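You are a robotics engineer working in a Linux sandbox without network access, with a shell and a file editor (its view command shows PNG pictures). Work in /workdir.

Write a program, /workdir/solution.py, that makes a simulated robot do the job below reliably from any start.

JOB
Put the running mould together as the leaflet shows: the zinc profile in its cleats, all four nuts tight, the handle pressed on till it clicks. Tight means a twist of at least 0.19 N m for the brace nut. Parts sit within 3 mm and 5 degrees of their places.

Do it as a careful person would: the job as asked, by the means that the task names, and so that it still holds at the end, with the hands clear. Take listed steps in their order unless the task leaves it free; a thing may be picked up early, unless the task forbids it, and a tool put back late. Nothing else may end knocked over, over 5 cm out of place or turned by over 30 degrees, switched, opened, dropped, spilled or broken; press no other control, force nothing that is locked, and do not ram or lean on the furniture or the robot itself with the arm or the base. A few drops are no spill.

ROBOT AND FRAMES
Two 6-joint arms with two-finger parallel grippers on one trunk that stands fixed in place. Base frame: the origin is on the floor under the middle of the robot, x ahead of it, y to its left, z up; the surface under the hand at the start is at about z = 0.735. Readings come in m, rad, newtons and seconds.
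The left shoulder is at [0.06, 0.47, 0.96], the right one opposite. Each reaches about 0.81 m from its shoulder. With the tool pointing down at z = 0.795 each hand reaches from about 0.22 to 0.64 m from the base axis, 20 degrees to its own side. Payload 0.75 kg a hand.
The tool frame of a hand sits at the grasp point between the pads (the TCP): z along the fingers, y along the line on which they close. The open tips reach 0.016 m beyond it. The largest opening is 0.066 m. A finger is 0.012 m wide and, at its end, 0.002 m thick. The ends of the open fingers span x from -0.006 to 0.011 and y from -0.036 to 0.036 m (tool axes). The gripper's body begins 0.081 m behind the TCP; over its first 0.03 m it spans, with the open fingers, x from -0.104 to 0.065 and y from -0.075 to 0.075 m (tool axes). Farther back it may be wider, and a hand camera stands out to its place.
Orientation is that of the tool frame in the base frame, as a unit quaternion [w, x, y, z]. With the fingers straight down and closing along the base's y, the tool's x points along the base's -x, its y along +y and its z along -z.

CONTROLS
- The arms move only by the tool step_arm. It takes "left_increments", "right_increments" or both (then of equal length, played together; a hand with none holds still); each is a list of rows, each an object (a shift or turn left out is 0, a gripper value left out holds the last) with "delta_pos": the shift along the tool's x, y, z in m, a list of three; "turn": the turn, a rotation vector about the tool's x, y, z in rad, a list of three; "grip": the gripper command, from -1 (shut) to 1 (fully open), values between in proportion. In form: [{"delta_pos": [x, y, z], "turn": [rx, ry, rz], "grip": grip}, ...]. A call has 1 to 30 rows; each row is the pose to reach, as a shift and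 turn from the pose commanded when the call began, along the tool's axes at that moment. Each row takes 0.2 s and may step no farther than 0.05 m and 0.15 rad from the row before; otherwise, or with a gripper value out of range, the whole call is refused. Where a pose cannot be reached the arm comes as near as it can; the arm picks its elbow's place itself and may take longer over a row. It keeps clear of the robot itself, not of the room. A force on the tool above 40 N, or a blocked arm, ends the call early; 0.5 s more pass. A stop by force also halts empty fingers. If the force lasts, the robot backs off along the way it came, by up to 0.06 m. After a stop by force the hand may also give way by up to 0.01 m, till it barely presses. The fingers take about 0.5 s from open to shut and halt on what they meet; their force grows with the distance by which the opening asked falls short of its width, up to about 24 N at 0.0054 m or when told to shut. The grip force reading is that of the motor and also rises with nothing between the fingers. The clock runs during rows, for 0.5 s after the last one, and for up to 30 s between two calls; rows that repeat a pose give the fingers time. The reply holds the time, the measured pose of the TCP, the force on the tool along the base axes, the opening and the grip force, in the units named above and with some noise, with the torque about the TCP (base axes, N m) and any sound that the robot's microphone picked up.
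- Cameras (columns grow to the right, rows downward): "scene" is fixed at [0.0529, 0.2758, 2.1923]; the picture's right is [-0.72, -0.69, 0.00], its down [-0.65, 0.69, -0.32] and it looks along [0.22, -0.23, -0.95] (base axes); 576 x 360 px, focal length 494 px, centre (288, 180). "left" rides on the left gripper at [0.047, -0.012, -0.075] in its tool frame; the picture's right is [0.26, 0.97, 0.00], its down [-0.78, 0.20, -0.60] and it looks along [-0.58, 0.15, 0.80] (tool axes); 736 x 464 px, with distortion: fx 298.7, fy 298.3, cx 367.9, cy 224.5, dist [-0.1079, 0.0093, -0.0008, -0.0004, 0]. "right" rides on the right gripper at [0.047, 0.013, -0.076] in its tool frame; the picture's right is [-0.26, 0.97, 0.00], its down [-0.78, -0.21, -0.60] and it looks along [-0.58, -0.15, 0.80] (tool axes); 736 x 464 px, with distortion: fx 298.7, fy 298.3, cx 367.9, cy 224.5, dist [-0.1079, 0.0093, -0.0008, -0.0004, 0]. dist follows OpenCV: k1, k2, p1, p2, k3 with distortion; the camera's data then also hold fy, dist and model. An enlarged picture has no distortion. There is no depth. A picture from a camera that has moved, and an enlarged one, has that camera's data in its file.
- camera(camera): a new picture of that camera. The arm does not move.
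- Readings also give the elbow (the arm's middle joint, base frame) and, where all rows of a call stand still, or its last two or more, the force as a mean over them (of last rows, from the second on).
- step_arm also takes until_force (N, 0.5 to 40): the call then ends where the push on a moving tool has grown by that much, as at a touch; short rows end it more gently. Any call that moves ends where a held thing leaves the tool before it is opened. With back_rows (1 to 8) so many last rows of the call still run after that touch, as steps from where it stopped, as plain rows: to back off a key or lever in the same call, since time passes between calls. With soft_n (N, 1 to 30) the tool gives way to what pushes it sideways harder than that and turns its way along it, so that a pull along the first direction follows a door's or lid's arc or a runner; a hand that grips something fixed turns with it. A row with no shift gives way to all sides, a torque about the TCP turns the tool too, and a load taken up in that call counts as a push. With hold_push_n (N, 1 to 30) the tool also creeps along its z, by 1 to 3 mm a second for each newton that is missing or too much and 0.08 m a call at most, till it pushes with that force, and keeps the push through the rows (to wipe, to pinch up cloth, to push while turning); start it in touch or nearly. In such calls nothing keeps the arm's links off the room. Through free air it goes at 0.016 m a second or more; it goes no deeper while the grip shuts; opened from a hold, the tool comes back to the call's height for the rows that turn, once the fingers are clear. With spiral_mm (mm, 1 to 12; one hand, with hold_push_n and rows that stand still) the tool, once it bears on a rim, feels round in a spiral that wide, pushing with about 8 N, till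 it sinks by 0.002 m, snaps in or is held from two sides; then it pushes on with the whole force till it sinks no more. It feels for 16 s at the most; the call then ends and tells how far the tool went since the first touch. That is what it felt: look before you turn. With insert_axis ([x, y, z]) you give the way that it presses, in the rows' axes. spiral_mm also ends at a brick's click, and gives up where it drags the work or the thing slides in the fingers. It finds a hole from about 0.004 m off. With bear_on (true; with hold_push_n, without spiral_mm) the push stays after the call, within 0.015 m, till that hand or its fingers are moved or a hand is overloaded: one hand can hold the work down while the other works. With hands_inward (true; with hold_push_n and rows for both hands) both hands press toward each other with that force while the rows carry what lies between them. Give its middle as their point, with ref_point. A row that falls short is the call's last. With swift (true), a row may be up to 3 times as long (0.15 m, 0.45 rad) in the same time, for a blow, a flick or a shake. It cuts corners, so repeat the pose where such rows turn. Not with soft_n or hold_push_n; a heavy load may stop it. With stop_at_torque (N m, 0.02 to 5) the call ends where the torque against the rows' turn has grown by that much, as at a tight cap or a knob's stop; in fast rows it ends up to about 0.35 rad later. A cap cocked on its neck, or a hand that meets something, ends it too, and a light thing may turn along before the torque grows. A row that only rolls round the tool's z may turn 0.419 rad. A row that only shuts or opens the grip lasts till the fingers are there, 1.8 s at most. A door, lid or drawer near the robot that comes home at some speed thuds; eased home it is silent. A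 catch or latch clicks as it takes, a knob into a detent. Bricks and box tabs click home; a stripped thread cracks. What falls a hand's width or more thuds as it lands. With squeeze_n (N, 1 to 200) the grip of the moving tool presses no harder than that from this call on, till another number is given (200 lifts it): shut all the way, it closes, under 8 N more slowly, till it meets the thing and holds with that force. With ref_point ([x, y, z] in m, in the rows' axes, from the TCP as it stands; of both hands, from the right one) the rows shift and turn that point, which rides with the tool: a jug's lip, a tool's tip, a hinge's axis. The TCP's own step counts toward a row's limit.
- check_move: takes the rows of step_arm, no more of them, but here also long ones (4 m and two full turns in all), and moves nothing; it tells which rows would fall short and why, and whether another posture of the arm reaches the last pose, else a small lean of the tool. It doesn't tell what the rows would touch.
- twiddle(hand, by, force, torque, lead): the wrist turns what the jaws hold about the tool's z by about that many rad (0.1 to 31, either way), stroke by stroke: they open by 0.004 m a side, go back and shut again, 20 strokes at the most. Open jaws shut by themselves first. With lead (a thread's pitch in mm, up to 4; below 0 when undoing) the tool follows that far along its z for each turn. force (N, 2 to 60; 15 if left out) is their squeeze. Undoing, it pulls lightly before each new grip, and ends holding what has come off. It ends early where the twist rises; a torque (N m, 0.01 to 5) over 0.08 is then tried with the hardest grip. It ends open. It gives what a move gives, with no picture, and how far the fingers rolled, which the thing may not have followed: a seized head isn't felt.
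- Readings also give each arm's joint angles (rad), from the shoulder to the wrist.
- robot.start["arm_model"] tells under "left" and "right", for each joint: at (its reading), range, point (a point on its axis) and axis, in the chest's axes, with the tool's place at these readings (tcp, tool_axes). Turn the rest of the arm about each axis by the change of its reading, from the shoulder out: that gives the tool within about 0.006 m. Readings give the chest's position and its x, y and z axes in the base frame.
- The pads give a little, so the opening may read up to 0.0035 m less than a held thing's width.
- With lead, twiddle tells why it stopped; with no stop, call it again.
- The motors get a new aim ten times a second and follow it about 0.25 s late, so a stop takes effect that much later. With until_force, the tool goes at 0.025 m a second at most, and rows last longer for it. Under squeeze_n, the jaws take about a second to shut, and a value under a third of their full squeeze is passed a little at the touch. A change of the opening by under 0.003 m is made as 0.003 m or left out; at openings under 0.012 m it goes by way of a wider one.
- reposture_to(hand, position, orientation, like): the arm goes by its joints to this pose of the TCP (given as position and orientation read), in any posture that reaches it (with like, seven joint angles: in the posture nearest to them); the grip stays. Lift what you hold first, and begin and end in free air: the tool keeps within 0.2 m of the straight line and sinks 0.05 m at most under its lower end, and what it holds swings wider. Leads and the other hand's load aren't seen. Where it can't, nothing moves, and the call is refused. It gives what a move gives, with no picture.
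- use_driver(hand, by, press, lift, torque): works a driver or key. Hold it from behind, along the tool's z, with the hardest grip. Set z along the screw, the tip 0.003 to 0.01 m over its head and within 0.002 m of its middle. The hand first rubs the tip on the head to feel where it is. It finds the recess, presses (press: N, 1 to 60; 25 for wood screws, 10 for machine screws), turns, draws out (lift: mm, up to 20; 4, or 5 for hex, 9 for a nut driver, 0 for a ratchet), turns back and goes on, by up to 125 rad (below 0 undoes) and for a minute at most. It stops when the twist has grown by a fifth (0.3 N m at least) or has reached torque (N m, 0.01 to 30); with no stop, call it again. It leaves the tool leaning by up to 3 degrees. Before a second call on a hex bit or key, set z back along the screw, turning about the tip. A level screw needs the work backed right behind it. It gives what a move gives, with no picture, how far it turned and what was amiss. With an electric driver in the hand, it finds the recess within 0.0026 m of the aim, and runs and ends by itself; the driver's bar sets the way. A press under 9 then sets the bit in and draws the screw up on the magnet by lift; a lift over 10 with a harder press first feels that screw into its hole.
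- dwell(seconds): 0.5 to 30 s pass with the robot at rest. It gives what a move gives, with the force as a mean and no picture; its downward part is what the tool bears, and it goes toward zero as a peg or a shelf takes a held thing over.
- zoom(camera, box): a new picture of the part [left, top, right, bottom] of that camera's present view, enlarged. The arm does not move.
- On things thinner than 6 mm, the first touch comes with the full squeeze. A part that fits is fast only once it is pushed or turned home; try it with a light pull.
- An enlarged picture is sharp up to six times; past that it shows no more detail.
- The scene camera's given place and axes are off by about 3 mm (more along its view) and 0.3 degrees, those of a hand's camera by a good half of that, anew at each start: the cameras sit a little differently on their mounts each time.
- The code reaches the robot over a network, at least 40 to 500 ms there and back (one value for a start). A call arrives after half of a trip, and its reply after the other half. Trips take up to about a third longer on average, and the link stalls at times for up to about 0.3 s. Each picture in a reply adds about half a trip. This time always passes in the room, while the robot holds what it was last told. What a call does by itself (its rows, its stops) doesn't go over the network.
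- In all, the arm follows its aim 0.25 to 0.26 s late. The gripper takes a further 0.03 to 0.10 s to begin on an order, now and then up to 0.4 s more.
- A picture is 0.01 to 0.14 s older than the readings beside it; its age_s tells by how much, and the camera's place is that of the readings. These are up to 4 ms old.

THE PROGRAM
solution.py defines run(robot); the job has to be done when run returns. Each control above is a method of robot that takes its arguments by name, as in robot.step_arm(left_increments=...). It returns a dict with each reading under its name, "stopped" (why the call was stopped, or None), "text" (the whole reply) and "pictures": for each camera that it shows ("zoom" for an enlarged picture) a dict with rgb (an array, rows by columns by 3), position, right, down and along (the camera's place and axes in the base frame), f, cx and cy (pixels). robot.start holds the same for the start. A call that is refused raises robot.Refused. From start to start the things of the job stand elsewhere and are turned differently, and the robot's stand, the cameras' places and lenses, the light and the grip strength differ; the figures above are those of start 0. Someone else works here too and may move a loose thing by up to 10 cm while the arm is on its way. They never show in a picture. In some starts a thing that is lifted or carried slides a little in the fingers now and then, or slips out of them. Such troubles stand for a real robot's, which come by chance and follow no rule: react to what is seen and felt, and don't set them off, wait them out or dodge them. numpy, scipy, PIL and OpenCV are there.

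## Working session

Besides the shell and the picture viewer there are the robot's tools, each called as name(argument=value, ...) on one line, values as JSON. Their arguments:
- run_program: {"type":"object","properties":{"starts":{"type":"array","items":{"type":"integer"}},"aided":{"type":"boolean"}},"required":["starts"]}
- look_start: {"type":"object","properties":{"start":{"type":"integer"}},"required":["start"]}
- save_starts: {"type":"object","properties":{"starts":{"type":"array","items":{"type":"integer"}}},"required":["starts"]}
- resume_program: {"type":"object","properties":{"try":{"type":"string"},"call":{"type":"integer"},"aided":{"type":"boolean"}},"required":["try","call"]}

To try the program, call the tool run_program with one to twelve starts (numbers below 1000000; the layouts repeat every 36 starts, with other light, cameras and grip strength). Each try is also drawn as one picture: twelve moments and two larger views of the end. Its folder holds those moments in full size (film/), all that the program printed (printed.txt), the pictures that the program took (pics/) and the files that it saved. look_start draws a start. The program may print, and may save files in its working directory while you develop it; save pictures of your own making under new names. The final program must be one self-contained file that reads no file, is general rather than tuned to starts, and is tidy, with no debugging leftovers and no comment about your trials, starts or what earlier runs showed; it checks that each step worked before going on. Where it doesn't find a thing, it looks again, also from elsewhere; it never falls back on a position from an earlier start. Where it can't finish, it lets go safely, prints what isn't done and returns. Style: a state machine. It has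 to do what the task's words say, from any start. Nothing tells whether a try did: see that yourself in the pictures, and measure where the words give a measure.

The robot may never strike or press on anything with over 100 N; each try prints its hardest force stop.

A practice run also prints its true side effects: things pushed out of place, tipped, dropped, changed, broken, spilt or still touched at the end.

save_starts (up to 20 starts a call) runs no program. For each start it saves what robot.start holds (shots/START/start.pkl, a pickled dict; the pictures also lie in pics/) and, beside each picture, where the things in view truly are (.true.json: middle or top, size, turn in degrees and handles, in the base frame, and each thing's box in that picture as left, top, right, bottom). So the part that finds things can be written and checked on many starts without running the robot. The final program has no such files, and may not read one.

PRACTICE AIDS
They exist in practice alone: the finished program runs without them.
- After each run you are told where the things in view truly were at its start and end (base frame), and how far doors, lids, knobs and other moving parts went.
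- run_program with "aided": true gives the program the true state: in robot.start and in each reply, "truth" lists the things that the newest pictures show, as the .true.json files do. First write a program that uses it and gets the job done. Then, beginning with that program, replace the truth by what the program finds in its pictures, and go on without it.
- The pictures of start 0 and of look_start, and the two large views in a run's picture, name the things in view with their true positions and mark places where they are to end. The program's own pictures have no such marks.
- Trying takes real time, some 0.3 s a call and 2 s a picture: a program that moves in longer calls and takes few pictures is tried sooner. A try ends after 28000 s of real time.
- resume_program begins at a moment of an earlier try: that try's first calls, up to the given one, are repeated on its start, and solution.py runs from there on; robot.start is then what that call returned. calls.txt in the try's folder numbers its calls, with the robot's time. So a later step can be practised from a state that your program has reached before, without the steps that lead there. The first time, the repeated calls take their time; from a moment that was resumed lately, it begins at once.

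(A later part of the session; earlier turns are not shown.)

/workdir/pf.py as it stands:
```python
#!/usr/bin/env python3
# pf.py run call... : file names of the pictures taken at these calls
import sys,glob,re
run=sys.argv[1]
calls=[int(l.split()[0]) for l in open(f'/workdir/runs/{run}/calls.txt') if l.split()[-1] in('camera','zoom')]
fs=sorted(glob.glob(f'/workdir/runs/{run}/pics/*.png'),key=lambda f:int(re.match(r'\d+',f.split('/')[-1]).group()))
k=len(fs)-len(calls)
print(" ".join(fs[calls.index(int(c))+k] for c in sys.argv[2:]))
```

```bash
cd /workdir && cat src/g_eyes.py; cat exp/dbg.py exp/job.py; cat lg.sh
```

```text
# ---------------------------------------------------------------- looking

BOARD_TOP = 0.744
BOARD_HALF = np.array([0.1795, 0.45])
FLAT = sigmas((1, 1, 0.02), (0.01, 0.01, 0.6))
# Where the large parts stand in the kit, on the board: x, y and z in mm, and the heading in degrees.
KIT = {'slipper': (-5.5, 70, 0, 0), 'stock': (89.6, -251, 0, 0), 'zinc': (4.6, -295.7, 0, 0),
       'long brace': (94.6, 300.5, 8, 91), 'short brace': (34.6, 300.5, 8, 88)}
# Views of the board's left half: the point in mm, the distance in m, and slant, bearing and lean in degrees.
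SURVEY = [((20, 220), 0.47, 10, 35, 0), ((-90, 70), 0.34, 15, 10, 15), ((130, 110), 0.36, 35, -30, -10),
          ((130, 400), 0.33, 25, 50, 0), ((-90, 430), 0.30, 0, -25, 15), ((-110, 260), 0.30, 5, 85, -15),
          ((120, 270), 0.28, 45, 0, 12), ((-20, 90), 0.30, 25, -70, 0)]


def attitude(bearing, tilt, lean=0.0):
    """The tool turned to a bearing, then tilted with its camera underneath, then leant sideways."""
    return spin(Z, bearing) @ spin(Y, -np.asarray(tilt)) @ spin(X, lean) @ DOWN


def bearing_of(way):
    return np.arctan2(way[..., 1], way[..., 0])


class Eyes:
    """Points the hand cameras, and keeps the scene up to date with what they see."""

    def __init__(self, rig, scene, space):
        self.rig, self.scene, self.space = rig, scene, space
        self.board = scene.named('board')

    def viewpoint(self, arm, point, distance, slant, bearing, lean=0.0, sight=13 * DEG, clear=None, others=()):
        """Joint angles for a view of the point that is as near to the one described as reach and room allow.

        The line of sight slants from the vertical, and passes the fingers at the angle 'sight' to the tool's axis.
        With 'clear', nothing farther than that from the point may block it.
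        'Others' are joint angles that the other arm is going to have.
        """
        scale, tilted, turned = combinations((1, 0.85, 0.7, 1.2, 1.45), np.arange(-30, 31, 10) * DEG,
                                             np.arange(-90, 91, 15) * DEG)
        T = attitude(bearing_of(point - arm.shoulder) + bearing + turned, slant - sight + tilted, lean)
        T = shift(point) @ T @ shift(-arm.lens_place - np.outer(scale * distance, (-np.sin(sight), 0, np.cos(sight))))
        q = arm.joints_for(T)
        usable, obstacles = arm.margin(q) > 0.1, self.space.obstacles()
        if clear is not None:
            ways = unit(carry(T, arm.lens_place) - point)
            bodies = obstacles + self.rig.other(arm).bodies()
            for start in point + 0.008 * np.array([X, -X, Y, -Y]):
                usable &= np.isinf(cast(bodies, start, ways, clear)[0])
        order = np.argsort(2 * np.abs(np.log(scale)) + 2 * np.abs(tilted) + 1.5 * np.abs(turned) + (q[:, 4] < 0))
        q = q[order[usable[order]]]
        for first in range(0, len(q), 12):
            some = q[first:first + 12]
            rooms = [self.space.apart(arm, some, other) for other in [self.rig.other(arm).q, *others]]
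            free = np.min(rooms + [self.space.room(arm, some, OPEN, obstacles)], 0) > 0.025
            if free.any():
                return some[free][0]
        return None

    def picture(self, arm, point=None, radius=0.03):
        return self.rig.photograph(arm) if point is None else self.rig.enlarge(arm, point, radius)

    def look(self, arm, point=None, radius=0.03):
        """Fits the scene to a new picture, enlarged if a point is given."""
        picture = self.picture(arm, point, radius)
        return picture, self.scene.absorb(picture)

    def sees(self, look, part, spread, pivot=None):
        """Whether the look shows the part; None if it is out of view. It may have strayed by many spreads."""
        picture, shares = look
        if shares.get(part) is None or shares[part] >= SEEN:
            return shares.get(part) and True
        covariance = self.scene.covariance.copy()
        for scale in (3, 8):
            part.loosen(scale * spread, pivot)
            if (self.scene.fit(picture, part, SEEN + 0.1) or 0) >= SEEN + 0.1:
                return True
        self.scene.covariance = covariance
        return False

    def watch_from_side(self, arm, point, others):
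        """Points the other hand's camera at the place where this arm works. Gives that hand, if it has a view."""
        other = self.rig.other(arm)
        q = None if other.load else self.viewpoint(other, point, 0.3, 65 * DEG, 0, clear=0.025, others=others)
        if q is None:
            return None
        self.space.travel(other, q)
        return other

    def views(self, point, distance, angles):
        """Takes the nearer hand to views of the point, one for each slant and bearing, and yields that hand."""
        arm = self.rig.left if point[1] > 0 else self.rig.right
        for slant, bearing in angles:
            for arm in (arm, self.rig.other(arm)):
                self.space.park(but=arm)
                q = self.viewpoint(arm, point, distance, slant * DEG, bearing * DEG, clear=0.03)
                if q is not None:
                    self.space.travel(arm, q)
                    yield arm
                    break

    # ------------------------------------------------------------ how things rest

    def ground(self, points):
        """Height of the board or the table under these points."""
        local = carry(inv(self.board.world), points)
        return self.board.place[2] - 9 * MM * np.any(np.abs(local[..., :2]) > BOARD_HALF, -1)

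    def rested(self, part, T):
        """These poses of a part, lowered or raised until it lies on the board or the table."""
        corners = carry(T, part.corners)
        return shift(np.multiply.outer((self.ground(corners) - corners[..., 2]).max(-1), Z)) @ T

    def settled(self, part, T):
        """The pose that a part comes to rest in when it is let go in pose T."""
        return self.rested(part, levelled(T) if angle_between(T[:3, 2], Z) < 45 * DEG else T)

    # ------------------------------------------------------------ finding things

    def lock_on(self, picture):
        """Fits a camera that may be far off to the board and all that is on it. Gives whether they then agree."""
        scene = self.scene
        best = (0, before := scene.snapshot())
        for _ in range(5):
            scene.restore(before)
            scene.fit(picture, self.board, along=[part for part in scene.parts if part.known and part is not self.board])
            shares = {part.kind: share for part, share in scene.absorb(picture).items() if share is not None}
            score = np.mean([shares.get('board', 0)] * 3 + list(shares.values()))
            best = max(best, (score, scene.snapshot()), key=lambda entry: entry[0])
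            if score > 0.8 and shares.get('slipper', 1) > 0.7:
                break
        scene.restore(best[1] if best[0] > 0.55 else before)
        return best[0] > 0.55

    def lay_out_kit(self):
        """Expects the large parts in their places in the kit."""
        for name, (x, y, z, yaw) in KIT.items():
            part = self.scene.named(name)
            part.attach(self.board, shift(np.array([x, y, z]) * MM) @ spin(Z, yaw * DEG),
                        sigmas((2, 2, 0.05), (0.03, 1 if name == 'zinc' else 0.03, 1.5)))
            part.known = True

    def find_board(self):
        """Slides a drawing of the board and its parts over the overhead picture until their colours agree."""
        picture = self.rig.photograph(self.rig.overhead)
        board, camera = self.board, picture.pose[:3, 3]
        board.local, board.known = shift((0.45, 0, BOARD_TOP)), True
        grid = combinations(np.arange(-0.19, 0.25, 0.012), np.arange(-0.52, 0.52, 0.012), [0]).T
        rays = unit(carry(board.world, grid) - camera)
        depth, colour = cast([part.body for part in self.scene.parts if part.known], camera, rays)
        met = np.isfinite(depth)
        points, colour = carry(inv(board.world), camera + rays[met] * depth[met, None]), tinted(colour[met])
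        x, y, yaw = combinations(np.arange(0.25, 0.66, 0.012), np.arange(-0.24, 0.25, 0.012),
                                 np.arange(-12, 13, 4) * DEG)
        poses = shift(np.c_[x, y, np.full(len(x), BOARD_TOP)]) @ spin(Z, yaw)
        cells = combinations(np.arange(2, picture.size[0], 4), np.arange(2, picture.size[1], 4)).T
        blockers = self.scene.bodies(picture, self.scene.parts)
        free = np.isinf(cast(blockers, camera, picture.rays(cells))[0]).reshape(picture.size // 4).T
        scores = []
        for some in np.array_split(poses, 100):
            uv = picture.pixels(carry(inv(picture.pose) @ some, points))
            weight = cv2.remap(np.float32(free), np.float32(uv / 4), None, cv2.INTER_NEAREST)[..., None]
            seen, expected = (v - np.sum(v * weight, 1, keepdims=True) / (weight.sum(1, keepdims=True) + 1)
                              for v in (tinted(np.log(picture.sample(uv, 2))), colour))
            both, first, second = (np.sum(v * weight, (1, 2)) for v in (seen * expected, seen ** 2, expected ** 2))
            scores.append(both / np.sqrt(first * second + 1e3))
        board.attach(None, poses[np.argmax(np.concatenate(scores))], sigmas((15, 15, 1), (0.02, 0.02, 2)))
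        board.known = self.lock_on(picture)
        if not board.known:
            raise Failed('the board is not to be seen')

    def survey(self, turn=0):
        """Pictures of the whole table from both hands. They also teach the scene the arms' errors."""
        pictures = []
        for arm in self.rig.arms:
            self.space.travel(self.rig.other(arm), HOME, OPEN)
            count = len(pictures)
            for (x, y), distance, slant, bearing, lean in SURVEY:
                point = carry(self.board.world, np.array([x, -arm.sign * y, 0]) * MM)
                q = self.viewpoint(arm, point, distance, slant * DEG, -arm.sign * (bearing + turn) * DEG,
                                   -arm.sign * lean * DEG, 22 * DEG)
                if q is not None:
                    self.space.travel(arm, q, OPEN)
                    picture = self.rig.photograph(arm)
                    pictures += [picture.pin(self.board)] if self.lock_on(picture) else []
            if len(pictures) < count + len(SURVEY) // 2:
                self.board.known = False
                raise Failed('the %s hand\'s pictures do not agree with each other' % arm.side)
        return pictures

    def look_around(self, point, distance, angles):
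        return [self.look(arm)[0].pin(self.board) for arm in self.views(point, distance, angles)]

    def colour_votes(self, pictures, points, without=()):
        """How clearly the pictures show each small part's colour at these points, and how many show them at all."""
        votes, views = np.zeros((3, len(points))), np.zeros(len(points))
        for picture in pictures:
            eye, bodies = picture.pose[:3, 3], self.scene.bodies(picture, without)
            uv, to = picture.project(points), points - eye
            k = np.flatnonzero(picture.inside(uv) & (angle_between(to, picture.pose[:3, 2]) < 1.1) & (norm(to) < 0.7))
            k = k[cast(bodies, eye, unit(to[k]))[0] > norm(to[k])]
            grid = combinations(np.arange(10, picture.size[0], 30), np.arange(10, picture.size[1], 30)).T
            bare = norm(cast(bodies, eye, picture.rays(grid))[1] - np.log(np.add(COLOURS['board'], 12))) < 0.01
            if len(k) and bare.sum() > 5:
                board = np.median(picture.sample(grid[None, bare], 1)[0], 0)
                colour = np.log(picture.sample(uv[None, k], 1)[0] / board)
                red, blue = colour[:, 0] - colour[:, 1], colour[:, 2] - colour[:, 1]
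                warmth, handle = red + 0.4 * blue, np.clip((red - 0.55) / 0.15, 0, 1)
                votes[:, k] += [np.clip((-warmth - 0.05) / 0.05, 0, 1),
                                np.clip((warmth - 0.07) / 0.06, 0, 1) * (1 - handle) * (blue < -0.5 * red), handle]
                views[k] += 1
        return dict(zip(('nut', 'pillar', 'handle'), votes / (views + 0.6))), views

    def candidates(self, pictures):
        """Spots where small parts may lie, the likeliest first, and the points of the table that no picture shows."""
        xs, ys = np.arange(-0.2, 0.27, 0.004), np.arange(-0.54, 0.54, 0.004)
        points = carry(self.board.world, combinations(xs, ys, [0]).T)
        points[:, 2] = self.ground(points) + 10 * MM
        votes, views = self.colour_votes(pictures, points)
        spots = []
        for kind, vote in votes.items():
            vote = cv2.GaussianBlur(vote.reshape(len(xs), len(ys)), (0, 0), 1.3).ravel()
            for _ in range(12):
                peak, distance = vote.max(), norm(points[:, :2] - points[vote.argmax(), :2])
                if peak < 0.15:
                    break
                blob = (distance < (0.045 if kind == 'pillar' else 0.018)) & (vote > 0.75 * peak)
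                spot = np.average(points[blob], 0, vote[blob])
                spots.append((peak, kind, spot))
                vote[(distance < 0.02) | blob | (norm(points - spot) < 0.02)] = 0
        return [(kind, spot) for _, kind, spot in sorted(spots, key=lambda entry: -entry[0])], points[views == 0]

    def recognise(self, part, pictures, spot):
        """Finds how a round part lies near the spot. Tries its usual posture first, then all the others."""
        usual = [(81, a) for a in range(0, 360, 15)] if part.kind == 'handle' else [(0, 0)]
        every = [(tilt, a) for tilt in range(0, 91 if part.kind == 'pillar' else 181, 15)
                 for a in np.linspace(0, 360, int(23 * np.sin(tilt * DEG)) + 1, endpoint=False)]
        reach = 0.021 if part.kind == 'pillar' else 0.015
        moves = shift(spot + combinations(*[np.arange(-reach, reach + MM, 0.003)] * 2, [0]).T)
        best = (0, None)
        for postures, enough in ((usual, 0.72), (every, 0.5)):
            ranked = []
            for tilt, bearing in postures:
                poses = self.rested(part, moves @ spin(Z, bearing * DEG) @ spin(Y, tilt * DEG) @ shift(-part.middle))
                scores = np.zeros(len(poses))
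                for picture in pictures:
                    body = part.solids, poses[len(poses) // 2]
                    outline = Outline(picture, [body], self.scene.bodies(picture, [part]), 70)
                    if len(outline) > 11:
                        scores += outline.scores(poses, 2 * MM * picture.focal[0] / norm(spot - picture.pose[:3, 3]))
                ranked.append((scores.max(), poses[scores.argmax()]))
            for _, T in sorted(ranked, key=lambda entry: -entry[0])[:5]:
                for spread in (sigmas((2, 2, 1), 5), sigmas(1, 3)):
                    part.move_to(self.board, T, spread)
                    shares = [self.scene.fit(picture, part, 0.3) for picture in pictures]
                    T = part.world
                best = max(best, (np.mean([s for s in shares if s is not None] or [0]), T), key=lambda entry: entry[0])
            if best[0] > enough:
                T = best[1]
                if angle_between(T[:3, 2], Z) < 7 * DEG and abs(T[2, 3] - self.ground(T[:3, 3])) < 3 * MM:
                    part.move_to(self.board, self.settled(part, T), sigmas((1, 1, 0.2), 0.2))
                else:
                    part.move_to(self.board, T, sigmas(1, 2))
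                return
        part.known = False

    def has_colour(self, part, pictures):
        points = part.centre + 6 * MM * np.array([X, -X, Y, -Y, Z, -Z])
        return self.colour_votes(pictures, points, [part])[0][part.kind].mean() > 0.15

    def slide_to_fit(self, part, pictures, T, reach, turn):
        """Finds a large part that stands as in pose T, but up to reach away and turned by up to turn."""
        step, centre = max(0.005, part.radius / 25), carry(T, part.middle)
        x, y, yaw = combinations(*[np.arange(-reach, reach + MM, step)] * 2, np.arange(-turn, turn + MM, 5 * DEG))
        poses = shift(centre + np.c_[x, y, 0 * x]) @ spin(Z, yaw) @ shift(-centre) @ T
        best, hint = (0.6, None), part.world
        part.move_to(self.board, T, FLAT)
        outlines = [self.scene.outline(picture, [part] + part.riders, 400) for picture in pictures]
        outlines = sorted((outline for outline in outlines if len(outline) > 25), key=len, reverse=True)[:3]
        for outline in outlines:
            outline.keep(np.ones(len(outline)), 110)
            picture = outline.picture
            scores = outline.scores(poses, max(2, step * picture.focal[0] / norm(centre - picture.pose[:3, 3])))
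            for _ in range(4):
                k = scores.argmax()
                part.move_to(self.board, poses[k], sigmas((4, 4, 0.1), (0.05, 0.05, 2.5)))
                shares = [self.scene.fit(other.picture, part) for other in [outline] + outlines][1:]
                share = np.mean([s for s in shares if s is not None] or [0])
                best = max(best, (share, part.world), key=lambda entry: entry[0])
                scores[(np.hypot(x - x[k], y - y[k]) < 3 * step) & (np.abs(yaw - yaw[k]) < 12 * DEG)] = -1
            if best[0] > 0.8:
                break
        part.move_to(self.board, hint if best[1] is None else best[1], sigmas((2, 2, 0.1), (0.05, 0.05, 1)))
        part.known = best[1] is not None

    def missing(self):
        return [part for part in self.scene.parts if not part.known and part.kind != 'leaflet']

    def search(self, pictures):
        """Finds the missing parts that the pictures show. Gives the points of the table that they do not show."""
        for part in self.missing():
            if not part.round:
                level = levelled(part.world)
                for T, turn in ((level, 30 * DEG), (self.rested(part, level), 90 * DEG)):
                    if not part.known:
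                        self.slide_to_fit(part, pictures, T, 0.12, turn)
        spots, unseen = self.candidates(pictures)
        for kind, spot in spots:
            parts = [part for part in self.missing() if part.kind == kind]
            if parts and self.colour_votes(pictures, spot[None])[0][kind][0] > 0.1:
                wide, enlarged = [], []
                for arm in self.views(spot, 0.22, ((30, 35), (50, -25))):
                    wide.append(self.look(arm)[0].pin(self.board))
                    enlarged.append(self.rig.enlarge(arm, spot, 0.045).pin(self.board))
                self.recognise(parts[0], enlarged, spot)
                if parts[0].known and not self.has_colour(parts[0], wide):
                    parts[0].lose()
        return unseen

# ======================= development hooks
import pickle, time, os, sys, copy, builtins, traceback
np.set_printoptions(precision=1, suppress=True, linewidth=190)
_out = []
def print(*a, **k):
    if not _out: _out.append(open('log.txt', 'w'))
    builtins.print(*a, file=_out[0], flush=True)
    if a and isinstance(a[0], str) and a[0].startswith(('Setback', 'Not ', 'There is', 'The running', 'CRASH')) and not (a[0].startswith('Not done') and ND): builtins.print(*a)
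    if a and isinstance(a[0], str) and a[0].startswith('Not done'): ND.append(1)
ND = []
class Tap:
    def __init__(s, robot):
        s.robot, s.start, s.Refused, s.n, s.truth, s.places = robot, robot.start, robot.Refused, 0, [], []
        s.note(robot.start, True)
    def note(s, o, first=False):
        s.t = o.get('time', getattr(s, 't', 0))
        if 'left_position' in o: s.tools = np.array([o['left_position'], o['right_position']])
        if o.get('truth') and o.get('pictures'):
            s.truth = o['truth']
            for t in s.truth:
                c = np.array(t['centre'])
                if not any(n == t['name'] and norm(c - p) < .008 for n, p in s.places):
                    s.places.append((t['name'], c))
                    if not first and norm(s.tools - c).min() > .12: print('   [%d] NEWPLACE' % s.n, t['name'], c * 1000, t['yaw'], t['tilt'])
    def __getattr__(s, name):
        def f(**kw):
            try: o = getattr(s.robot, name)(**kw)
            except s.Refused as e:
                print('   [%d] REFUSED %s: %s' % (s.n, name, e)); raise
            s.n += 1; s.note(o)
            if o.get('stopped'): print('   [%d] STOPPED %s: %s' % (s.n, name, o['stopped']))
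            extra = [l for l in o.get('text', '').split('\n') if 'sound' in l or 'heard' in l]
            if extra: print('   [%d] SOUND' % s.n, extra)
            return o
        return f
def overlay(pic, scene, name, only=None):
    im = (255 * (pic.rgb[:, :, ::-1] / 255.) ** .75).astype(np.uint8).copy()
    for part in scene.parts:
        if part.known and (only is None or part in only):
            o = scene.outline(pic, [part], 500)
            if len(o):
                f, c = o.match(part.world, 3)
                for (u, v), ok in zip(o.place(part.world)[0], (np.abs(f) < 1.3) & (c > .5)):
                    im[int(round(v)), int(round(u))] = (0, 255, 0) if ok else (255, 0, 255)
    im = im[::-1, ::-1].copy()
    if name: cv2.imwrite(name, im, [cv2.IMWRITE_JPEG_QUALITY, 90])
    return im
_absorb = Scene.absorb
DRAW = True
_frames = []
def freeze(scene, picture):
    idx = lambda o: None if o is None else scene.members.index(o)
    return dict(cov=scene.covariance.astype(np.float32), n=scene.arms[0].rig.robot.n, side=picture.arm.side,
                nodes=[(idx(m.parent), m.local, getattr(m, 'known', None)) if isinstance(m, Node) else (m.errors, m.q, m.remainder, m.width, m.shoulder, m.lens_place) for m in scene.members],
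                pic={k: getattr(picture, k) for k in ('size', 'focal', 'centre', 'lens', 'mount')})
def absorb(self, picture, *a, **k):
    robot = self.arms[0].rig.robot; n = robot.n
    if not _frames: _frames.append(open('frames.pkl', 'wb'))
    pickle.dump(freeze(self, picture), _frames[0]); _frames[0].flush()
    r = _absorb(self, picture, *a, **k)
    print('      pic %d %s f%d' % (n, picture.arm.side[0], picture.focal[0]), ' '.join('%s:%.2f' % (p.name.replace(' ', '')[:4], s) for p, s in r.items() if s is not None))
    sl = self.named('slipper')
    for t in robot.truth:
        if t['name'] == 'slipper' and sl.known and not sl.held:
            d = (heading(sl.world) / DEG - 90 - t['yaw'] + 90) % 180 - 90
            if abs(d) > 3.5: print('   [%d] YAWOFF %.1f' % (n, d))
    if DRAW: overlay(picture, self, 'o%04d.jpg' % n)
    return r
Scene.absorb = absorb
def make(robot):
    scene = kit_scene(); rig = Rig(robot, scene); space = Space(rig, scene)
    return scene, rig, space, Eyes(rig, scene, space)
def checkpoint(job, state):
    rig = job.rig; robot = rig.robot; rig.robot = None
    class P(pickle.Pickler):
        def persistent_id(s, o):
            if isinstance(o, type) and globals().get(o.__name__) is o and o.__module__ == Scene.__module__: return o.__name__
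    for arm in rig.arms: arm.view.blurred = {}
    P(open('cp%d_%s.pkl' % (robot.n, state), 'wb')).dump(job); rig.robot = robot
def restore(robot, path):
    class U(pickle.Unpickler):
        def persistent_load(s, name):
            if name == 'Plan':
                class Q(tuple):
                    def __new__(c, *a): return Plan(*a) if len(a) == len(Plan._fields) else None
                return Q
            return globals()[name]
    job = U(open(path, 'rb')).load(); job.rig.robot = robot
    job.planner.holding = {}; job.rig.__dict__.setdefault('clicks', 0)
    for k, v in vars(Hands(job.rig, job.scene, job.space, job.eyes)).items(): job.hands.__dict__.setdefault(k, v)
    for p in job.scene.parts: p.__dict__.setdefault("fumbled", 0)
    fresh = {s.name: s for s in leaflet_steps()}
    for s in job.steps: s.__dict__.update(fresh[s.name].__dict__)
    return job

def wrap_state(name):
    f = getattr(Job, name)
    def g(self):
        robot = self.rig.robot
        if self.__dict__.get('resume'): return self.__dict__.pop('resume')
        print('== %s call %d t %.0f cpu %.0f' % (name, robot.n, robot.t, time.process_time()))
        if name in ('choose', 'fit', 'check', 'tighten', 'press', 'search', 'set_down', 'recover', 'inspect'): checkpoint(self, name)
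        try: r = f(self)
        except Failed:
            print('   at', robot.n, ' < '.join('%s:%d' % (x.name, x.lineno) for x in traceback.extract_tb(sys.exc_info()[2])[:0:-1])); raise
        p = self.plan
        if name in ('choose', 'pick') and p and r.__name__ in ('pick', 'slide', 'fit', 'set_down'):
            print('   PLAN %s %s by %s cost %.1f from' % (p.purpose, p.part.name, p.arm.side, p.cost), p.part.place / MM, 'tilt %.0f' % (angle_between(p.part.world[:3, 2], Z) / DEG), 'to', p.goal[:3, 3] / MM,
                  'slants %.0f %.0f' % tuple(angle_between((T @ p.grasp)[:3, 2], -Z) / DEG for T in (p.part.world, p.goal)), 'w %.1f' % (p.arm.width / MM))
        if name in ('survey', 'search'):
            for part in self.scene.parts: print('   ', part.name, part.known and part.centre / MM, 'tilt %.0f' % (angle_between(part.world[:3, 2], Z) / DEG))
        return r
    g.__name__ = name; setattr(Job, name, g)
for name in 'survey search choose pick set_down slide fit check tighten press tick inspect recover give_up'.split(): wrap_state(name)
def wrap(cls, name, after):
    f = getattr(cls, name)
    def g(self, *a, **k):
        r = f(self, *a, **k); after(self, r, sys._getframe(1).f_code.co_name); return r
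    setattr(cls, name, g)
wrap(Fitting, 'watch', lambda s, r, by: print('   %-8s' % by, s.arm.rig.robot.n, s.misses().ravel() / MM, 'turn', offset(s.home, s.part.world)[3:] / DEG, 'q3 %.2f' % s.arm.q[2], 'f', s.arm.force))
wrap(Fitting, 'rest', lambda s, r, by: print('   rest', r is not None, s.misses().ravel() / MM, 'turn', offset(s.home, s.part.world)[3:] / DEG))
wrap(Tightening, 'observe', lambda s, r, by: print('   nut', s.arm.rig.robot.n, s.fitting.misses().ravel() / MM, 'slipper', s.hands.slipper.place / MM, '%.1f' % (heading(s.hands.slipper.world) / DEG)))
wrap(Tightening, 'snug', lambda s, r, by: print('   snug', s.is_tight(), 'turned %.1f firm %.2f' % (s.fitting.turned, s.firm_for), 'w %.1f' % (s.arm.width / MM), ' '.join('%.0f' % (100 * t) for t in s.twists[-32:])))
wrap(Planner, 'upright', lambda s, r, by: print('   upright', r[0].side, r[2] and 'hold w%.0f slant %.0f cost %.1f' % (r[2].width / MM, angle_between(r[2].grasp[:3, 2], -Z) / DEG, r[2].cost)))
wrap(Hands, 'close_on', lambda s, r, by: print('   closed', by, s.rig.robot.n, ' '.join('%.1f' % (a.width / MM) for a in s.rig.arms)))
wrap(Eyes, 'has_colour', lambda s, r, by: r or print('   NOCOLOUR', s.rig.robot.n))
wrap(Hands, 'press', lambda s, r, by: print('   pressed, clicks', s.rig.clicks))
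wrap(Arm, 'settle', lambda s, r, by: r > 1.5 * MM and print('   [%d] UNSETTLED' % s.rig.robot.n, by, s.side, '%.1f' % (r / MM), 'f', s.force, 'lag', (s.q - s.aim - SAG) * 1000))
RESUME = None
def run(robot):
    robot = Tap(robot)
    try:
        if RESUME:
            path = '/workdir/runs/%s.pkl' % RESUME; n, state = os.path.basename(path)[2:-4].split('_', 1)
            job = restore(robot, path); robot.n = int(n); job.resume = getattr(job, state); job.run()
        else: Job(robot).run()
    except Exception:
        print('CRASH', traceback.format_exc()[-700:])
    import resource; print('END call %d t %.0f cpu %.0f mem %d' % (robot.n, robot.t, time.process_time(), resource.getrusage(0).ru_maxrss / 1000))
#!/bin/bash
# lg.sh run from to [all]: condensed log between two call numbers
python3 - "$@" <<'PY'
import sys,re
run,a,b=sys.argv[1],int(sys.argv[2]),int(sys.argv[3]); lvl=int(sys.argv[4]) if len(sys.argv)>4 else 0
n=0; last=''
for l in open(f'/workdir/runs/{run}/log.txt'):
    m=re.match(r'== \w+ call (\d+)|\s+pic (\d+)|\s+\[(\d+)\]|\s+(?:nut|enter|line_up|lower|approach|at)\s+(\d+)',l)
    if m: n=int([g for g in m.groups() if g][0])
    if not a<=n<=b: continue
    if lvl<2 and l.startswith('      pic'): continue
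    if lvl<1 and (re.match(r'   (line_up|enter|lower|approach) ',l) or 'NEWPLACE' in l): continue
    if 'STOPPED' in l and 'STOPPED' in last: continue
    last=l
    print(re.sub(r' +',' ',l.rstrip())[:230])
PY
```

```bash
cd /workdir && ls runs/030_start71 | head -50; grep -n -i "setback\|PLAN\|slipped\|closed" runs/030_start71/log.txt | head -40; wc -l runs/030_start71/log.txt
```

```text
calls.txt
cp0_choose.pkl
cp104_choose.pkl
cp119_set_down.pkl
cp131_choose.pkl
cp146_set_down.pkl
cp157_choose.pkl
cp168_set_down.pkl
cp179_choose.pkl
cp190_fit.pkl
cp191_recover.pkl
cp192_choose.pkl
cp192_search.pkl
cp233_choose.pkl
cp233_search.pkl
cp273_choose.pkl
cp273_search.pkl
cp313_choose.pkl
cp82_choose.pkl
cp92_set_down.pkl
film
film.png
frames.pkl
log.txt
o0001.jpg
o0006.jpg
o0008.jpg
o0010.jpg
o0012.jpg
o0014.jpg
o0016.jpg
o0018.jpg
o0020.jpg
o0023.jpg
o0025.jpg
o0027.jpg
o0029.jpg
o0031.jpg
o0033.jpg
o0035.jpg
o0037.jpg
o0039.jpg
o0042.jpg
o0045.jpg
o0048.jpg
o0052.jpg
o0055.jpg
o0058.jpg
o0061.jpg
o0065.jpg
54:   PLAN ferry pillar by left cost 0.2 from [350.1 176.8 744.3] tilt 0 to [343.8 307.6 744.3] slants 0 0 w 66.1
58:   closed pick 90 20.9 66.1
60:   PLAN ferry pillar by left cost 0.0 from [351.4 177.7 790.6] tilt 1 to [343.8 307.6 744.3] slants 0 0 w 20.9
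66:   PLAN ferry nut by right cost 2.1 from [ 462.8 -122.7  744.1] tilt 0 to [ 503.7 -452.5  744.3] slants 0 0 w 66.1
70:   closed pick 117 33.7 24.8
72:   PLAN ferry nut by right cost 0.2 from [ 463.8 -123.5  791.6] tilt 2 to [ 503.7 -452.5  744.3] slants 1 2 w 24.8
78:   PLAN ferry nut by left cost 2.8 from [334.3  57.  744.3] tilt 0 to [383.6 387.6 744.3] slants 0 0 w 33.7
82:   closed pick 144 25.9 37.1
84:   PLAN ferry nut by left cost 0.0 from [333.3  57.6 785.9] tilt 2 to [383.6 387.6 744.3] slants 0 2 w 25.9
90:   PLAN ferry slipper by left cost 2.8 from [499.1  27.9 744.4] tilt 0 to [420.7  12.6 744.2] slants 30 30 w 38.5
94:   closed pick 166 49.7 37.1
96:   PLAN ferry slipper by left cost 0.9 from [496.2  28.1 777.5] tilt 1 to [420.7  12.6 744.2] slants 29 30 w 49.7
102:   PLAN fit stock by right cost 0.3 from [ 593.7 -292.6  744.4] tilt 0 to [420.2  11.4 744.6] slants 0 0 w 37.1
106:   closed pick 188 62.6 17.5
108:   PLAN fit stock by right cost 0.2 from [ 591.9 -296.1  782.1] tilt 1 to [420.2  11.4 744.6] slants 1 1 w 17.5
112:Setback in fit: the stock slipped out of the fingers
326 runs/030_start71/log.txt
```

```bash
cd /workdir && ./lg.sh 030_start71 178 240 2; sed -n 186,194p runs/030_start71/calls.txt | cut -c1-400; ls runs/030_start71/pics | sed -n 1,400p | tr '\n' ' ' | cut -c1-200; ./pf.py 030_start71 190 193 195
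```

```text
 pic 179 l f298 boar:0.95 slip:0.96 leaf:0.86 shor:0.94
== choose call 179 t 317 cpu 76
 PLAN fit stock by right cost 0.3 from [ 593.7 -292.6 744.4] tilt 0 to [420.2 11.4 744.6] slants 0 0 w 37.1
== pick call 179 t 317 cpu 79
 pic 183 r f298 boar:0.94 stoc:0.84 zinc:0.98 nut:0.81
 pic 185 r f298 boar:0.96 stoc:0.85 zinc:0.97 nut:0.83
 closed pick 188 62.6 17.5
 pic 190 r f298 boar:1.00 stoc:0.92 zinc:0.92 nut:0.81
 PLAN fit stock by right cost 0.2 from [ 591.9 -296.1 782.1] tilt 1 to [420.2 11.4 744.6] slants 1 1 w 17.5
== fit call 190 t 338 cpu 81
 [191] STOPPED step_arm: stopped in row 4 (right hand): the held thing left the tool; the commanded pose is now the measured one
 at 191 send:756 < follow:795 < travel:1025 < hover:1852 < approach:2037 < fit:2366
Setback in fit: the stock slipped out of the fingers
== recover call 191 t 340 cpu 81
== choose call 192 t 342 cpu 81
== search call 192 t 342 cpu 81
 [195] NEWPLACE stock [ 551. -361. 777.] -89.0 67
 pic 195 r f298 boar:0.69 zinc:0.23 slip:0.72 long:0.95 shor:0.84 hand:0.89 nut:0.13
 pic 197 r f298 boar:0.66 leaf:0.95 zinc:0.18 hand:0.98 nut:0.10 nut:0.94
 pic 199 r f298 boar:0.80 leaf:1.00 zinc:0.23 nut:0.02
 pic 202 l f298 boar:1.00 leaf:0.78 slip:0.91 long:1.00 shor:0.99 pill:0.95 nut:0.83
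 pic 204 l f298 boar:0.90 slip:0.90 leaf:0.88 long:0.81 shor:0.88 zinc:0.23 hand:0.83 nut:0.61 nut:0.23 nut:0.75
 pic 206 l f298 boar:1.00 leaf:0.88 long:0.99 slip:1.00 shor:1.00 nut:0.57
 pic 208 l f298 boar:1.00 long:0.99 shor:0.99
 pic 210 l f298 boar:0.99 leaf:0.97 slip:1.00 long:0.81 shor:0.85 pill:1.00 pill:1.00 nut:0.70
 pic 212 l f298 boar:0.99 leaf:1.00 slip:1.00 long:0.86 shor:0.84 pill:0.97 pill:0.96 nut:0.74
 pic 214 l f298 boar:0.95 leaf:0.99 long:0.96 shor:0.81 nut:0.70
 pic 216 l f298 boar:0.96 slip:0.90 leaf:0.75 pill:1.00 hand:0.79
 pic 219 r f298 boar:0.79 leaf:0.77 slip:0.78 zinc:0.47 hand:0.97 nut:0.13 nut:1.00
 pic 219 r f298 boar:0.79 leaf:0.77 slip:0.78 zinc:0.47 hand:0.97 nut:0.13 nut:1.00
 pic 219 r f298 boar:0.79 leaf:0.77 slip:0.78 zinc:0.47 hand:0.97 nut:0.13 nut:1.00
 pic 219 r f298 boar:0.79 leaf:0.77 slip:0.78 zinc:0.47 hand:0.97 nut:0.13 nut:1.00
 pic 219 r f298 boar:0.79 leaf:0.77 slip:0.78 zinc:0.47 hand:0.97 nut:0.13 nut:1.00
 pic 221 r f298 boar:0.88 leaf:0.89 slip:0.82 zinc:0.23 long:0.88 shor:0.92 pill:1.00 pill:0.97 hand:0.73 nut:0.95 nut:0.84
 pic 223 r f298 boar:0.84 leaf:0.86 zinc:0.03 slip:0.88 long:0.78 hand:0.91 nut:0.63
 pic 223 r f298 boar:0.84 leaf:0.86 zinc:0.03 slip:0.88 long:0.78 hand:0.91 nut:0.63
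 pic 223 r f298 boar:0.84 leaf:0.86 zinc:0.03 slip:0.88 long:0.78 hand:0.91 nut:0.63
 pic 223 r f298 boar:0.84 leaf:0.86 zinc:0.03 slip:0.88 long:0.78 hand:0.91 nut:0.63
 pic 223 r f298 boar:0.84 leaf:0.86 zinc:0.03 slip:0.88 long:0.78 hand:0.91 nut:0.63
 pic 225 r f298 boar:0.59 leaf:1.00 hand:0.82 nut:0.93 nut:0.03
 pic 225 r f298 boar:0.59 leaf:1.00 hand:0.82 nut:0.93 nut:0.03
 pic 225 r f298 boar:0.59 leaf:1.00 hand:0.82 nut:0.93 nut:0.03
 pic 225 r f298 boar:0.59 leaf:1.00 hand:0.82 nut:0.93 nut:0.03
 pic 225 r f298 boar:0.59 leaf:1.00 hand:0.82 nut:0.93 nut:0.03
 pic 227 r f298 boar:0.78 leaf:0.81 zinc:0.47 hand:0.81 nut:0.91
 pic 227 r f298 boar:0.78 leaf:0.81 zinc:0.47 hand:0.81 nut:0.91
 pic 227 r f298 boar:0.78 leaf:0.81 zinc:0.47 hand:0.81 nut:0.91
 pic 227 r f298 boar:0.78 leaf:0.81 zinc:0.47 hand:0.81 nut:0.91
 pic 227 r f298 boar:0.78 leaf:0.81 zinc:0.47 hand:0.81 nut:0.91
 pic 229 r f298 boar:0.83 slip:0.78 zinc:0.23 shor:0.86 nut:0.97
 pic 229 r f298 boar:0.83 slip:0.78 zinc:0.23 shor:0.86 nut:0.97
 pic 229 r f298 boar:0.83 slip:0.78 zinc:0.23 shor:0.86 nut:0.97
 pic 229 r f298 boar:0.83 slip:0.78 zinc:0.23 shor:0.86 nut:0.97
 pic 229 r f298 boar:0.83 slip:0.78 zinc:0.23 shor:0.86 nut:0.97
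 pic 231 r f298 boar:0.76 leaf:0.76 zinc:0.46 hand:0.66 nut:0.04
 pic 231 r f298 boar:0.76 leaf:0.76 zinc:0.46 hand:0.66 nut:0.04
 pic 231 r f298 boar:0.76 leaf:0.76 zinc:0.46 hand:0.66 nut:0.04
 pic 231 r f298 boar:0.76 leaf:0.76 zinc:0.46 hand:0.66 nut:0.04
 pic 231 r f298 boar:0.76 leaf:0.76 zinc:0.46 hand:0.66 nut:0.04
 pic 233 r f298 boar:0.98 leaf:0.93 slip:0.83 pill:0.88 nut:0.54
 board [503.5 -42.2 748.7] tilt 0
 leaflet [834.4 -25.2 868.1] tilt 0
 slipper [419.5 12. 797.5] tilt 0
 stock False tilt 1
 zinc [ 509.6 -337.2 795.1] tilt 2
 long brace [598.8 258.1 757. ] tilt 0
 short brace [538.8 258.1 757.1] tilt 0
 pillar [411.9 311. 774.6] tilt 0
 pillar [344.5 308.3 774.6] tilt 0
 nut [ 505. -452.2 752.2] tilt 0
 nut [384.6 387.5 752.1] tilt 0
 nut [703.9 238.9 747.4] tilt 90
 nut [ 542.2 -317.4 751.8] tilt 0
 handle [ 609. -214.3 757.9] tilt 81
== choose call 233 t 455 cpu 156
== search call 233 t 455 cpu 156
 pic 235 r f298 boar:0.72 leaf:0.63 zinc:0.23 slip:0.98 nut:0.15
 pic 237 r f298 boar:0.67 leaf:0.92 zinc:0.23 hand:0.93 nut:0.10 nut:0.93
 pic 239 r f298 boar:0.79 leaf:0.68 zinc:0.23 slip:0.74 long:0.78 shor:0.77 hand:0.79 nut:0.03 nut:0.69
186 333.5 s step_arm
187 334.3 s step_arm
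188 335.7 s step_arm
189 337.9 s step_arm
190 337.9 s camera
191 340.2 s step_arm
192 341.6 s step_arm
193 342.5 s reposture_to
194 346.8 s step_arm
000_left.json 000_left.png 000_right.json 000_right.png 000_scene.json 000_scene.png 001_scene.json 001_scene.png 008_left.json 008_left.png 010_left.json 010_left.png 013_left.json 013_left.png 015_lTraceback (most recent call last):
  File "/workdir/./pf.py", line 8, in <module>
    print(" ".join(fs[calls.index(int(c))+k] for c in sys.argv[2:]))
          ~~~~~~~~^^^^^^^^^^^^^^^^^^^^^^^^^^^^^^^^^^^^^^^^^^^^^^^^^
  File "/workdir/./pf.py", line 8, in <genexpr>
    print(" ".join(fs[calls.index(int(c))+k] for c in sys.argv[2:]))
                      ~~~~~~~~~~~^^^^^^^^
ValueError: 193 is not in list
```

```bash
cd /workdir && python mont.py m.png 2 1 0 runs/030_start71/o0185.jpg runs/030_start71/o0190.jpg runs/030_start71/o0195.jpg runs/030_start71/o0225.jpg; cat mont.py; cat rp.py
```

```text
import sys,cv2,numpy as np
# mont.py out cols scale rot files...
out=sys.argv[1]; cols=int(sys.argv[2]); sc=float(sys.argv[3]); rot=int(sys.argv[4]); fs=sys.argv[5:]
im=[]
for f in fs:
    i=cv2.imread(f)
    if rot: i=i[::-1,::-1].copy()
    i=(255*(i/255.)**0.75).astype(np.uint8)
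    if sc!=1: i=cv2.resize(i,None,fx=sc,fy=sc,interpolation=cv2.INTER_AREA)
    cv2.putText(i,f.split('/')[-1][:-4],(3,14),0,0.5,(0,255,255),1); im.append(i)
H=max(i.shape[0] for i in im);W=max(i.shape[1] for i in im)
im=[cv2.copyMakeBorder(i,0,H-i.shape[0],0,W-i.shape[1],0) for i in im]
while len(im)%cols: im.append(np.zeros_like(im[0]))
cv2.imwrite(out,np.vstack([np.hstack(im[k:k+cols]) for k in range(0,len(im),cols)]))
import glob,pickle,sys,time,json
for f in sorted(glob.glob('/workdir/src/*.py')): exec(compile(open(f).read(),f,'exec'))
_p=print; _ab=Scene.absorb
exec(open('/workdir/exp/dbg.py').read())
print=_p; Scene.absorb=_ab
class Fake:
    def __init__(s,start): s.start=start
def grid(ims,cols,out,sc=1):
    H=max(i.shape[0] for i in ims);W=max(i.shape[1] for i in ims)
    ims=[cv2.copyMakeBorder(i,0,H-i.shape[0],0,W-i.shape[1],0) for i in ims]
    while len(ims)%cols: ims.append(np.zeros_like(ims[0]))
    M=np.vstack([np.hstack(ims[k:k+cols]) for k in range(0,len(ims),cols)])
    if sc!=1: M=cv2.resize(M,None,fx=sc,fy=sc,interpolation=cv2.INTER_AREA)
    cv2.imwrite(out,M)
def replay(run):
    """yields (scene, rig, space, eyes, call name, picture) for every picture of a logged run; board found on the first"""
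    L=pickle.load(open(f'/workdir/runs/{run}/log.pkl','rb'))
    scene,rig,space,eyes=make(Fake(L[0][2]))
    scene.things={}
    for name,kw,o in L:
        for t in o.get('truth') or []: scene.things[tuple(t['centre'])]=t
    for name,(x,y,z,yaw) in START_PLACES.items():
        part=next(p for p in scene.parts if p.name==name)
        part.attach(eyes.board,shift(np.array([x,y,z])*MM)@spin(Z,yaw*DEG),sigmas((2,2,.05),(.03,1 if name=='zinc' else .03,1.5))); part.known=True
    for name,kw,o in L[1:]:
        for arm in rig.arms:
            if arm.side+'_position' in o: arm.read(o)
        if name in('camera','zoom'):
            arm=rig.left if kw['camera']=='left' else rig.right
            pic=Picture(o['pictures']['zoom' if name=='zoom' else arm.side],arm)
            if not eyes.board.known: eyes.find_board(pic)
            yield scene,rig,space,eyes,name,pic
RUNS=[f'012_start{k}' for k in (3,5,16,28,32,35)]
def dataset(run,DATA=[]):
    """scene with the board at (0,0,.744), pinned pictures, true small things"""
    if not DATA: DATA.append(pickle.load(open('/workdir/data.pkl','rb')))
    D,things,P=DATA[0][run]
    scene,rig,space,eyes=make(Fake(pickle.load(open('/workdir/shots/0/start.pkl','rb'))))
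    B=shift((0,0,BOARD_TOP)); eyes.board.attach(None,B,sigmas(.01,.001)); eyes.board.known=True
    for p in scene.parts[1:]:
        if p.name in P: p.attach(eyes.board,P[p.name],sigmas(.01,.001)); p.known=True
    pics=[]
    for d in D:
        pic=Picture.__new__(Picture); pic.__dict__.update({k:d[k] for k in('rgb','size','focal','centre','lens')})
        pic.arm=rig.left if d['side']=='left' else rig.right; pic.anchor=eyes.board; pic.mount=d['fixed']; pic.blurred={}; pic.name=d['name']
        pic.blockers=[b for T,F in zip(d['tools'],d['fore']) for b in [(FINGERS[s],B@T@shift(s*.033*Y)) for s in(-1,1)]+[(PALM,B@T),([FOREARM],B@F)]]
        pics.append(pic)
    small=[dict(t,at=t['rel']+B[:3,3]) for t in things if t['name'] in('pillar','brace nut','red handle','leaflet')]
    return scene,rig,space,eyes,pics,small
def thaw(run, calls):
    """yields (n, job, picture) with the scene as it was before that picture was absorbed"""
    import subprocess
    job=Job(Fake(pickle.load(open('/workdir/shots/%d/start.pkl'%(int(run.split('start')[1])%36),'rb')))); sc=job.scene
    f=open(f'/workdir/runs/{run}/frames.pkl','rb')
    while True:
        try: d=pickle.load(f)
        except EOFError: return
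        if d['n'] not in calls: continue
        for m,s in zip(sc.members,d['nodes']):
            if isinstance(m,Node):
                m.parent=None if s[0] is None else sc.members[s[0]]; m.local=s[1]
                if s[2] is not None: m.known=s[2]
            else: m.errors,m.q,m.remainder,m.width,m.shoulder,m.lens_place=s; m.correct(np.zeros(9))
        sc.covariance=d['cov'].astype(float)
        p=Picture.__new__(Picture); p.__dict__.update(d['pic']); p.arm=getattr(job.rig,d['side'].replace('scene','overhead')); p.anchor=p.arm.camera; p.blurred={}; p.blockers=None
        p.rgb=cv2.imread(subprocess.check_output(['/workdir/pf.py',run,str(d['n'])]).decode().strip())[:,:,::-1]
        yield d['n'],job,p
```

View /workdir/m.png

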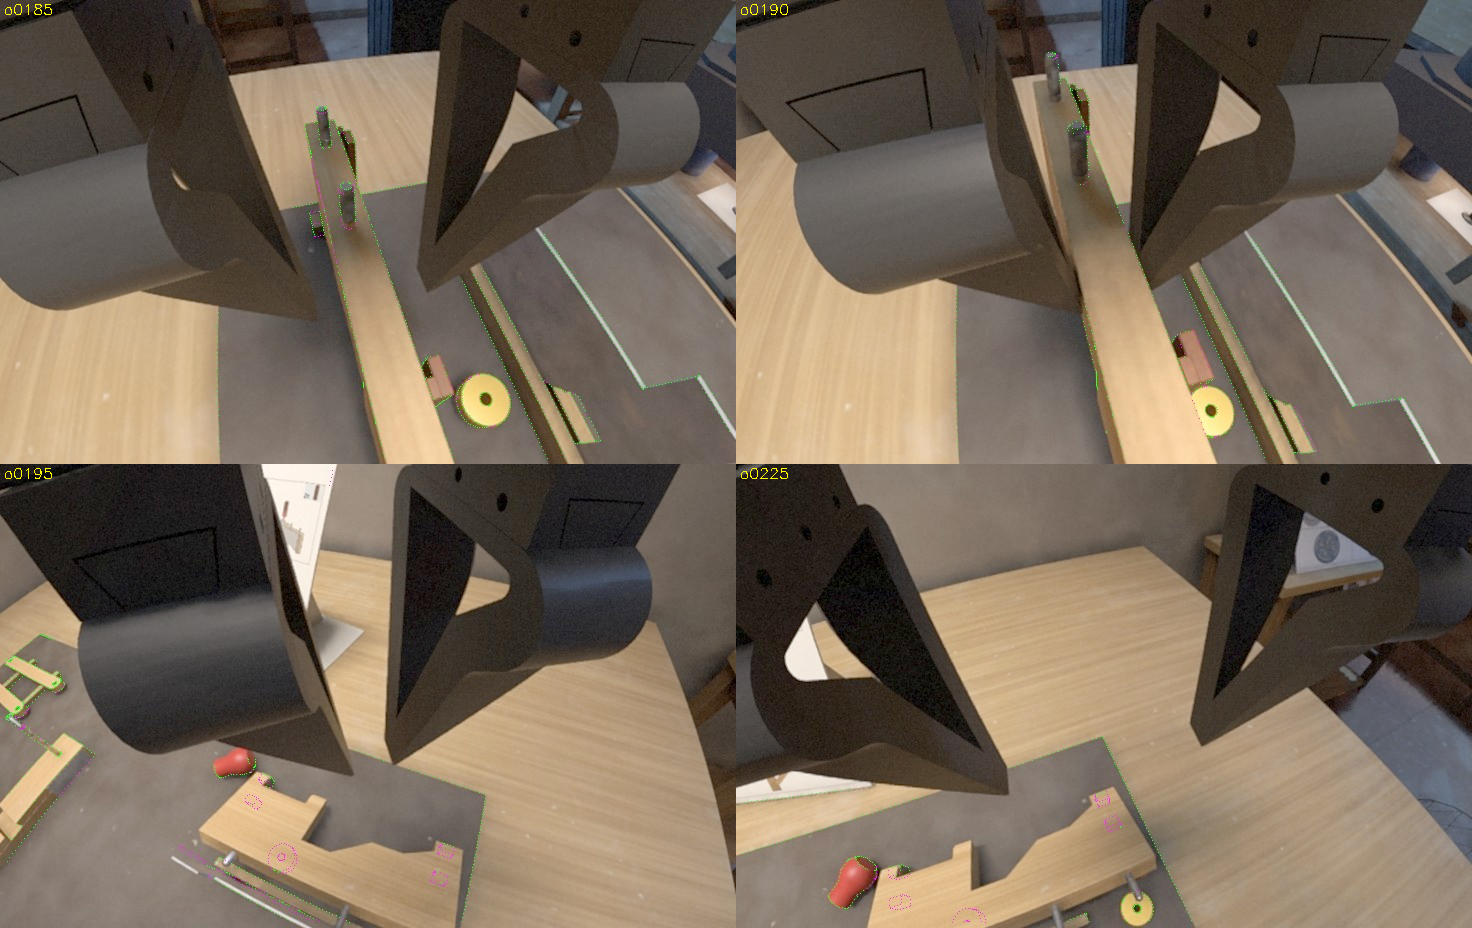

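```bash
cd /workdir && grep -l "" runs/*/log.txt | wc -l; grep -H "left the tool\|slipped\|thud" runs/*/log.txt | cut -c1-200; echo; grep -H "Setback" runs/02[5-9]*/log.txt runs/030*/log.txt | sed 's/runs\///; s/\/log.txt//' | sort | uniq -c | cut -c1-170
```

```text
26
runs/026_start1/log.txt:   [1039] SOUND ['heard: thud']
runs/026_start3/log.txt:   [550] STOPPED step_arm: stopped in row 7 (left hand): the held thing left the tool; the commanded pose is now the measured one
runs/026_start3/log.txt:Setback in pick: the nut slipped out of the fingers
runs/027_start1/log.txt:   [540] STOPPED step_arm: stopped in row 2 (right hand): the held thing left the tool; the commanded pose is now the measured one
runs/028_start18/log.txt:   [987] STOPPED step_arm: stopped in row 3 (left hand): the held thing left the tool; the commanded pose is now the measured one
runs/028_start18/log.txt:   [1234] STOPPED step_arm: stopped in row 3 (right hand): the held thing left the tool; the commanded pose is now the measured one
runs/028_start24/log.txt:   [637] STOPPED step_arm: stopped in row 3 (left hand): the held thing left the tool; the commanded pose is now the measured one
runs/028_start24/log.txt:   [682] STOPPED step_arm: stopped in row 3 (left hand): the held thing left the tool; the commanded pose is now the measured one
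runs/028_start24/log.txt:   [764] STOPPED step_arm: stopped in row 3 (left hand): the held thing left the tool; the commanded pose is now the measured one
runs/028_start24/log.txt:   [806] STOPPED step_arm: stopped in row 3 (left hand): the held thing left the tool; the commanded pose is now the measured one
runs/028_start24/log.txt:   [854] STOPPED step_arm: stopped in row 3 (left hand): the held thing left the tool; the commanded pose is now the measured one
runs/028_start24/log.txt:   [898] STOPPED step_arm: stopped in row 2 (left hand): the held thing left the tool; the commanded pose is now the measured one
runs/028_start24/log.txt:   [937] STOPPED step_arm: stopped in row 3 (left hand): the held thing left the tool; the commanded pose is now the measured one
runs/028_start24/log.txt:   [974] STOPPED step_arm: stopped in row 3 (left hand): the held thing left the tool; the commanded pose is now the measured one
runs/028_start24/log.txt:   [1016] STOPPED step_arm: stopped in row 3 (left hand): the held thing left the tool; the commanded pose is now the measured one
runs/028_start24/log.txt:   [1054] STOPPED step_arm: stopped in row 3 (left hand): the held thing left the tool; the commanded pose is now the measured one
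runs/028_start24/log.txt:   [1096] STOPPED step_arm: stopped in row 3 (left hand): the held thing left the tool; the commanded pose is now the measured one
runs/028_start24/log.txt:   [1240] STOPPED step_arm: stopped in row 3 (left hand): the held thing left the tool; the commanded pose is now the measured one
runs/028_start24/log.txt:   [1280] STOPPED step_arm: stopped in row 3 (left hand): the held thing left the tool; the commanded pose is now the measured one
runs/028_start24/log.txt:   [1322] STOPPED step_arm: stopped in row 3 (left hand): the held thing left the tool; the commanded pose is now the measured one
runs/028_start24/log.txt:   [1742] STOPPED step_arm: stopped in row 3 (right hand): the held thing left the tool; the commanded pose is now the measured one
runs/028_start24/log.txt:   [1769] STOPPED step_arm: stopped in row 3 (right hand): the held thing left the tool; the commanded pose is now the measured one
runs/028_start5/log.txt:   [125] SOUND ['heard: thud']
runs/030_start71/log.txt:   [191] STOPPED step_arm: stopped in row 4 (right hand): the held thing left the tool; the commanded pose is now the measured one
runs/030_start71/log.txt:Setback in fit: the stock slipped out of the fingers

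      1 025_start0:Setback in pick: the nut is not where it was
      3 025_start0:Setback in press: the handle is not pressed home
      1 026_start12:Setback in check: the nut is not on its seat
      2 026_start12:Setback in fit: the nut does not go in
      1 026_start18:Setback in check: the nut is not on its seat
      1 026_start18:Setback in fit: the nut does not go in
      1 026_start18:Setback in fit: the slipper is not where it was
      1 026_start1:Setback in check: the nut is not on its seat
      1 026_start1:Setback in slide: the mould does not slide to its place
      1 026_start1:Setback in slide: the slipper is not where it was
      1 026_start27:Setback in fit: the slipper is not where it was
      3 026_start27:Setback in search: no free way for the left hand
      1 026_start27:Setback in tighten: the nut is stuck above the brace
      4 026_start3:Setback in check: the nut is not on its seat
      2 026_start3:Setback in fit: the nut does not go in
      1 026_start3:Setback in pick: the nut has moved
      1 026_start3:Setback in pick: the nut is not where it was
      1 026_start3:Setback in pick: the nut slipped out of the fingers
      1 026_start3:Setback in slide: the fingers did not get hold of the stock
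      1 026_start3:Setback in slide: the mould does not slide to its place
      1 026_start3:Setback in slide: the stock has moved
      1 026_start6:Setback in fit: the nut does not go in
      1 027_start1:Setback in pick: the fingers did not get hold of the nut
      1 027_start1:Setback in press: the handle is not pressed home
      8 027_start1:Setback in tighten: the fingers did not get hold of the slipper
      1 028_start12:Setback in pick: the nut is not where it was
     13 028_start18:Setback in tighten: no hand reaches there from above
      1 028_start18:Setback in tighten: out of the right hand's reach
      1 028_start24:Setback in tighten: the fingers did not get hold of the nut
      2 028_start24:Setback in tighten: the nut is stuck above the brace
      2 028_start32:Setback in pick: the nut is not where it was
      1 028_start3:Setback in tighten: the nut is stuck above the brace
      3 028_start5:Setback in pick: out of the left hand's reach
      4 028_start5:Setback in pick: the nut has moved
      7 028_start5:Setback in pick: the nut is not where it was
      1 030_start38:Setback in pick: the fingers did not get hold of the nut
      1 030_start54:Setback in pick: the fingers did not get hold of the nut
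     15 030_start54:Setback in tighten: the fingers did not get hold of the nut
      1 030_start64:Setback in pick: the nut is not where it was
      1 030_start69:Setback in pick: the nut is not where it was
      1 030_start70:Setback in press: the handle is not pressed home
      1 030_start71:Setback in fit: the stock slipped out of the fingers
```

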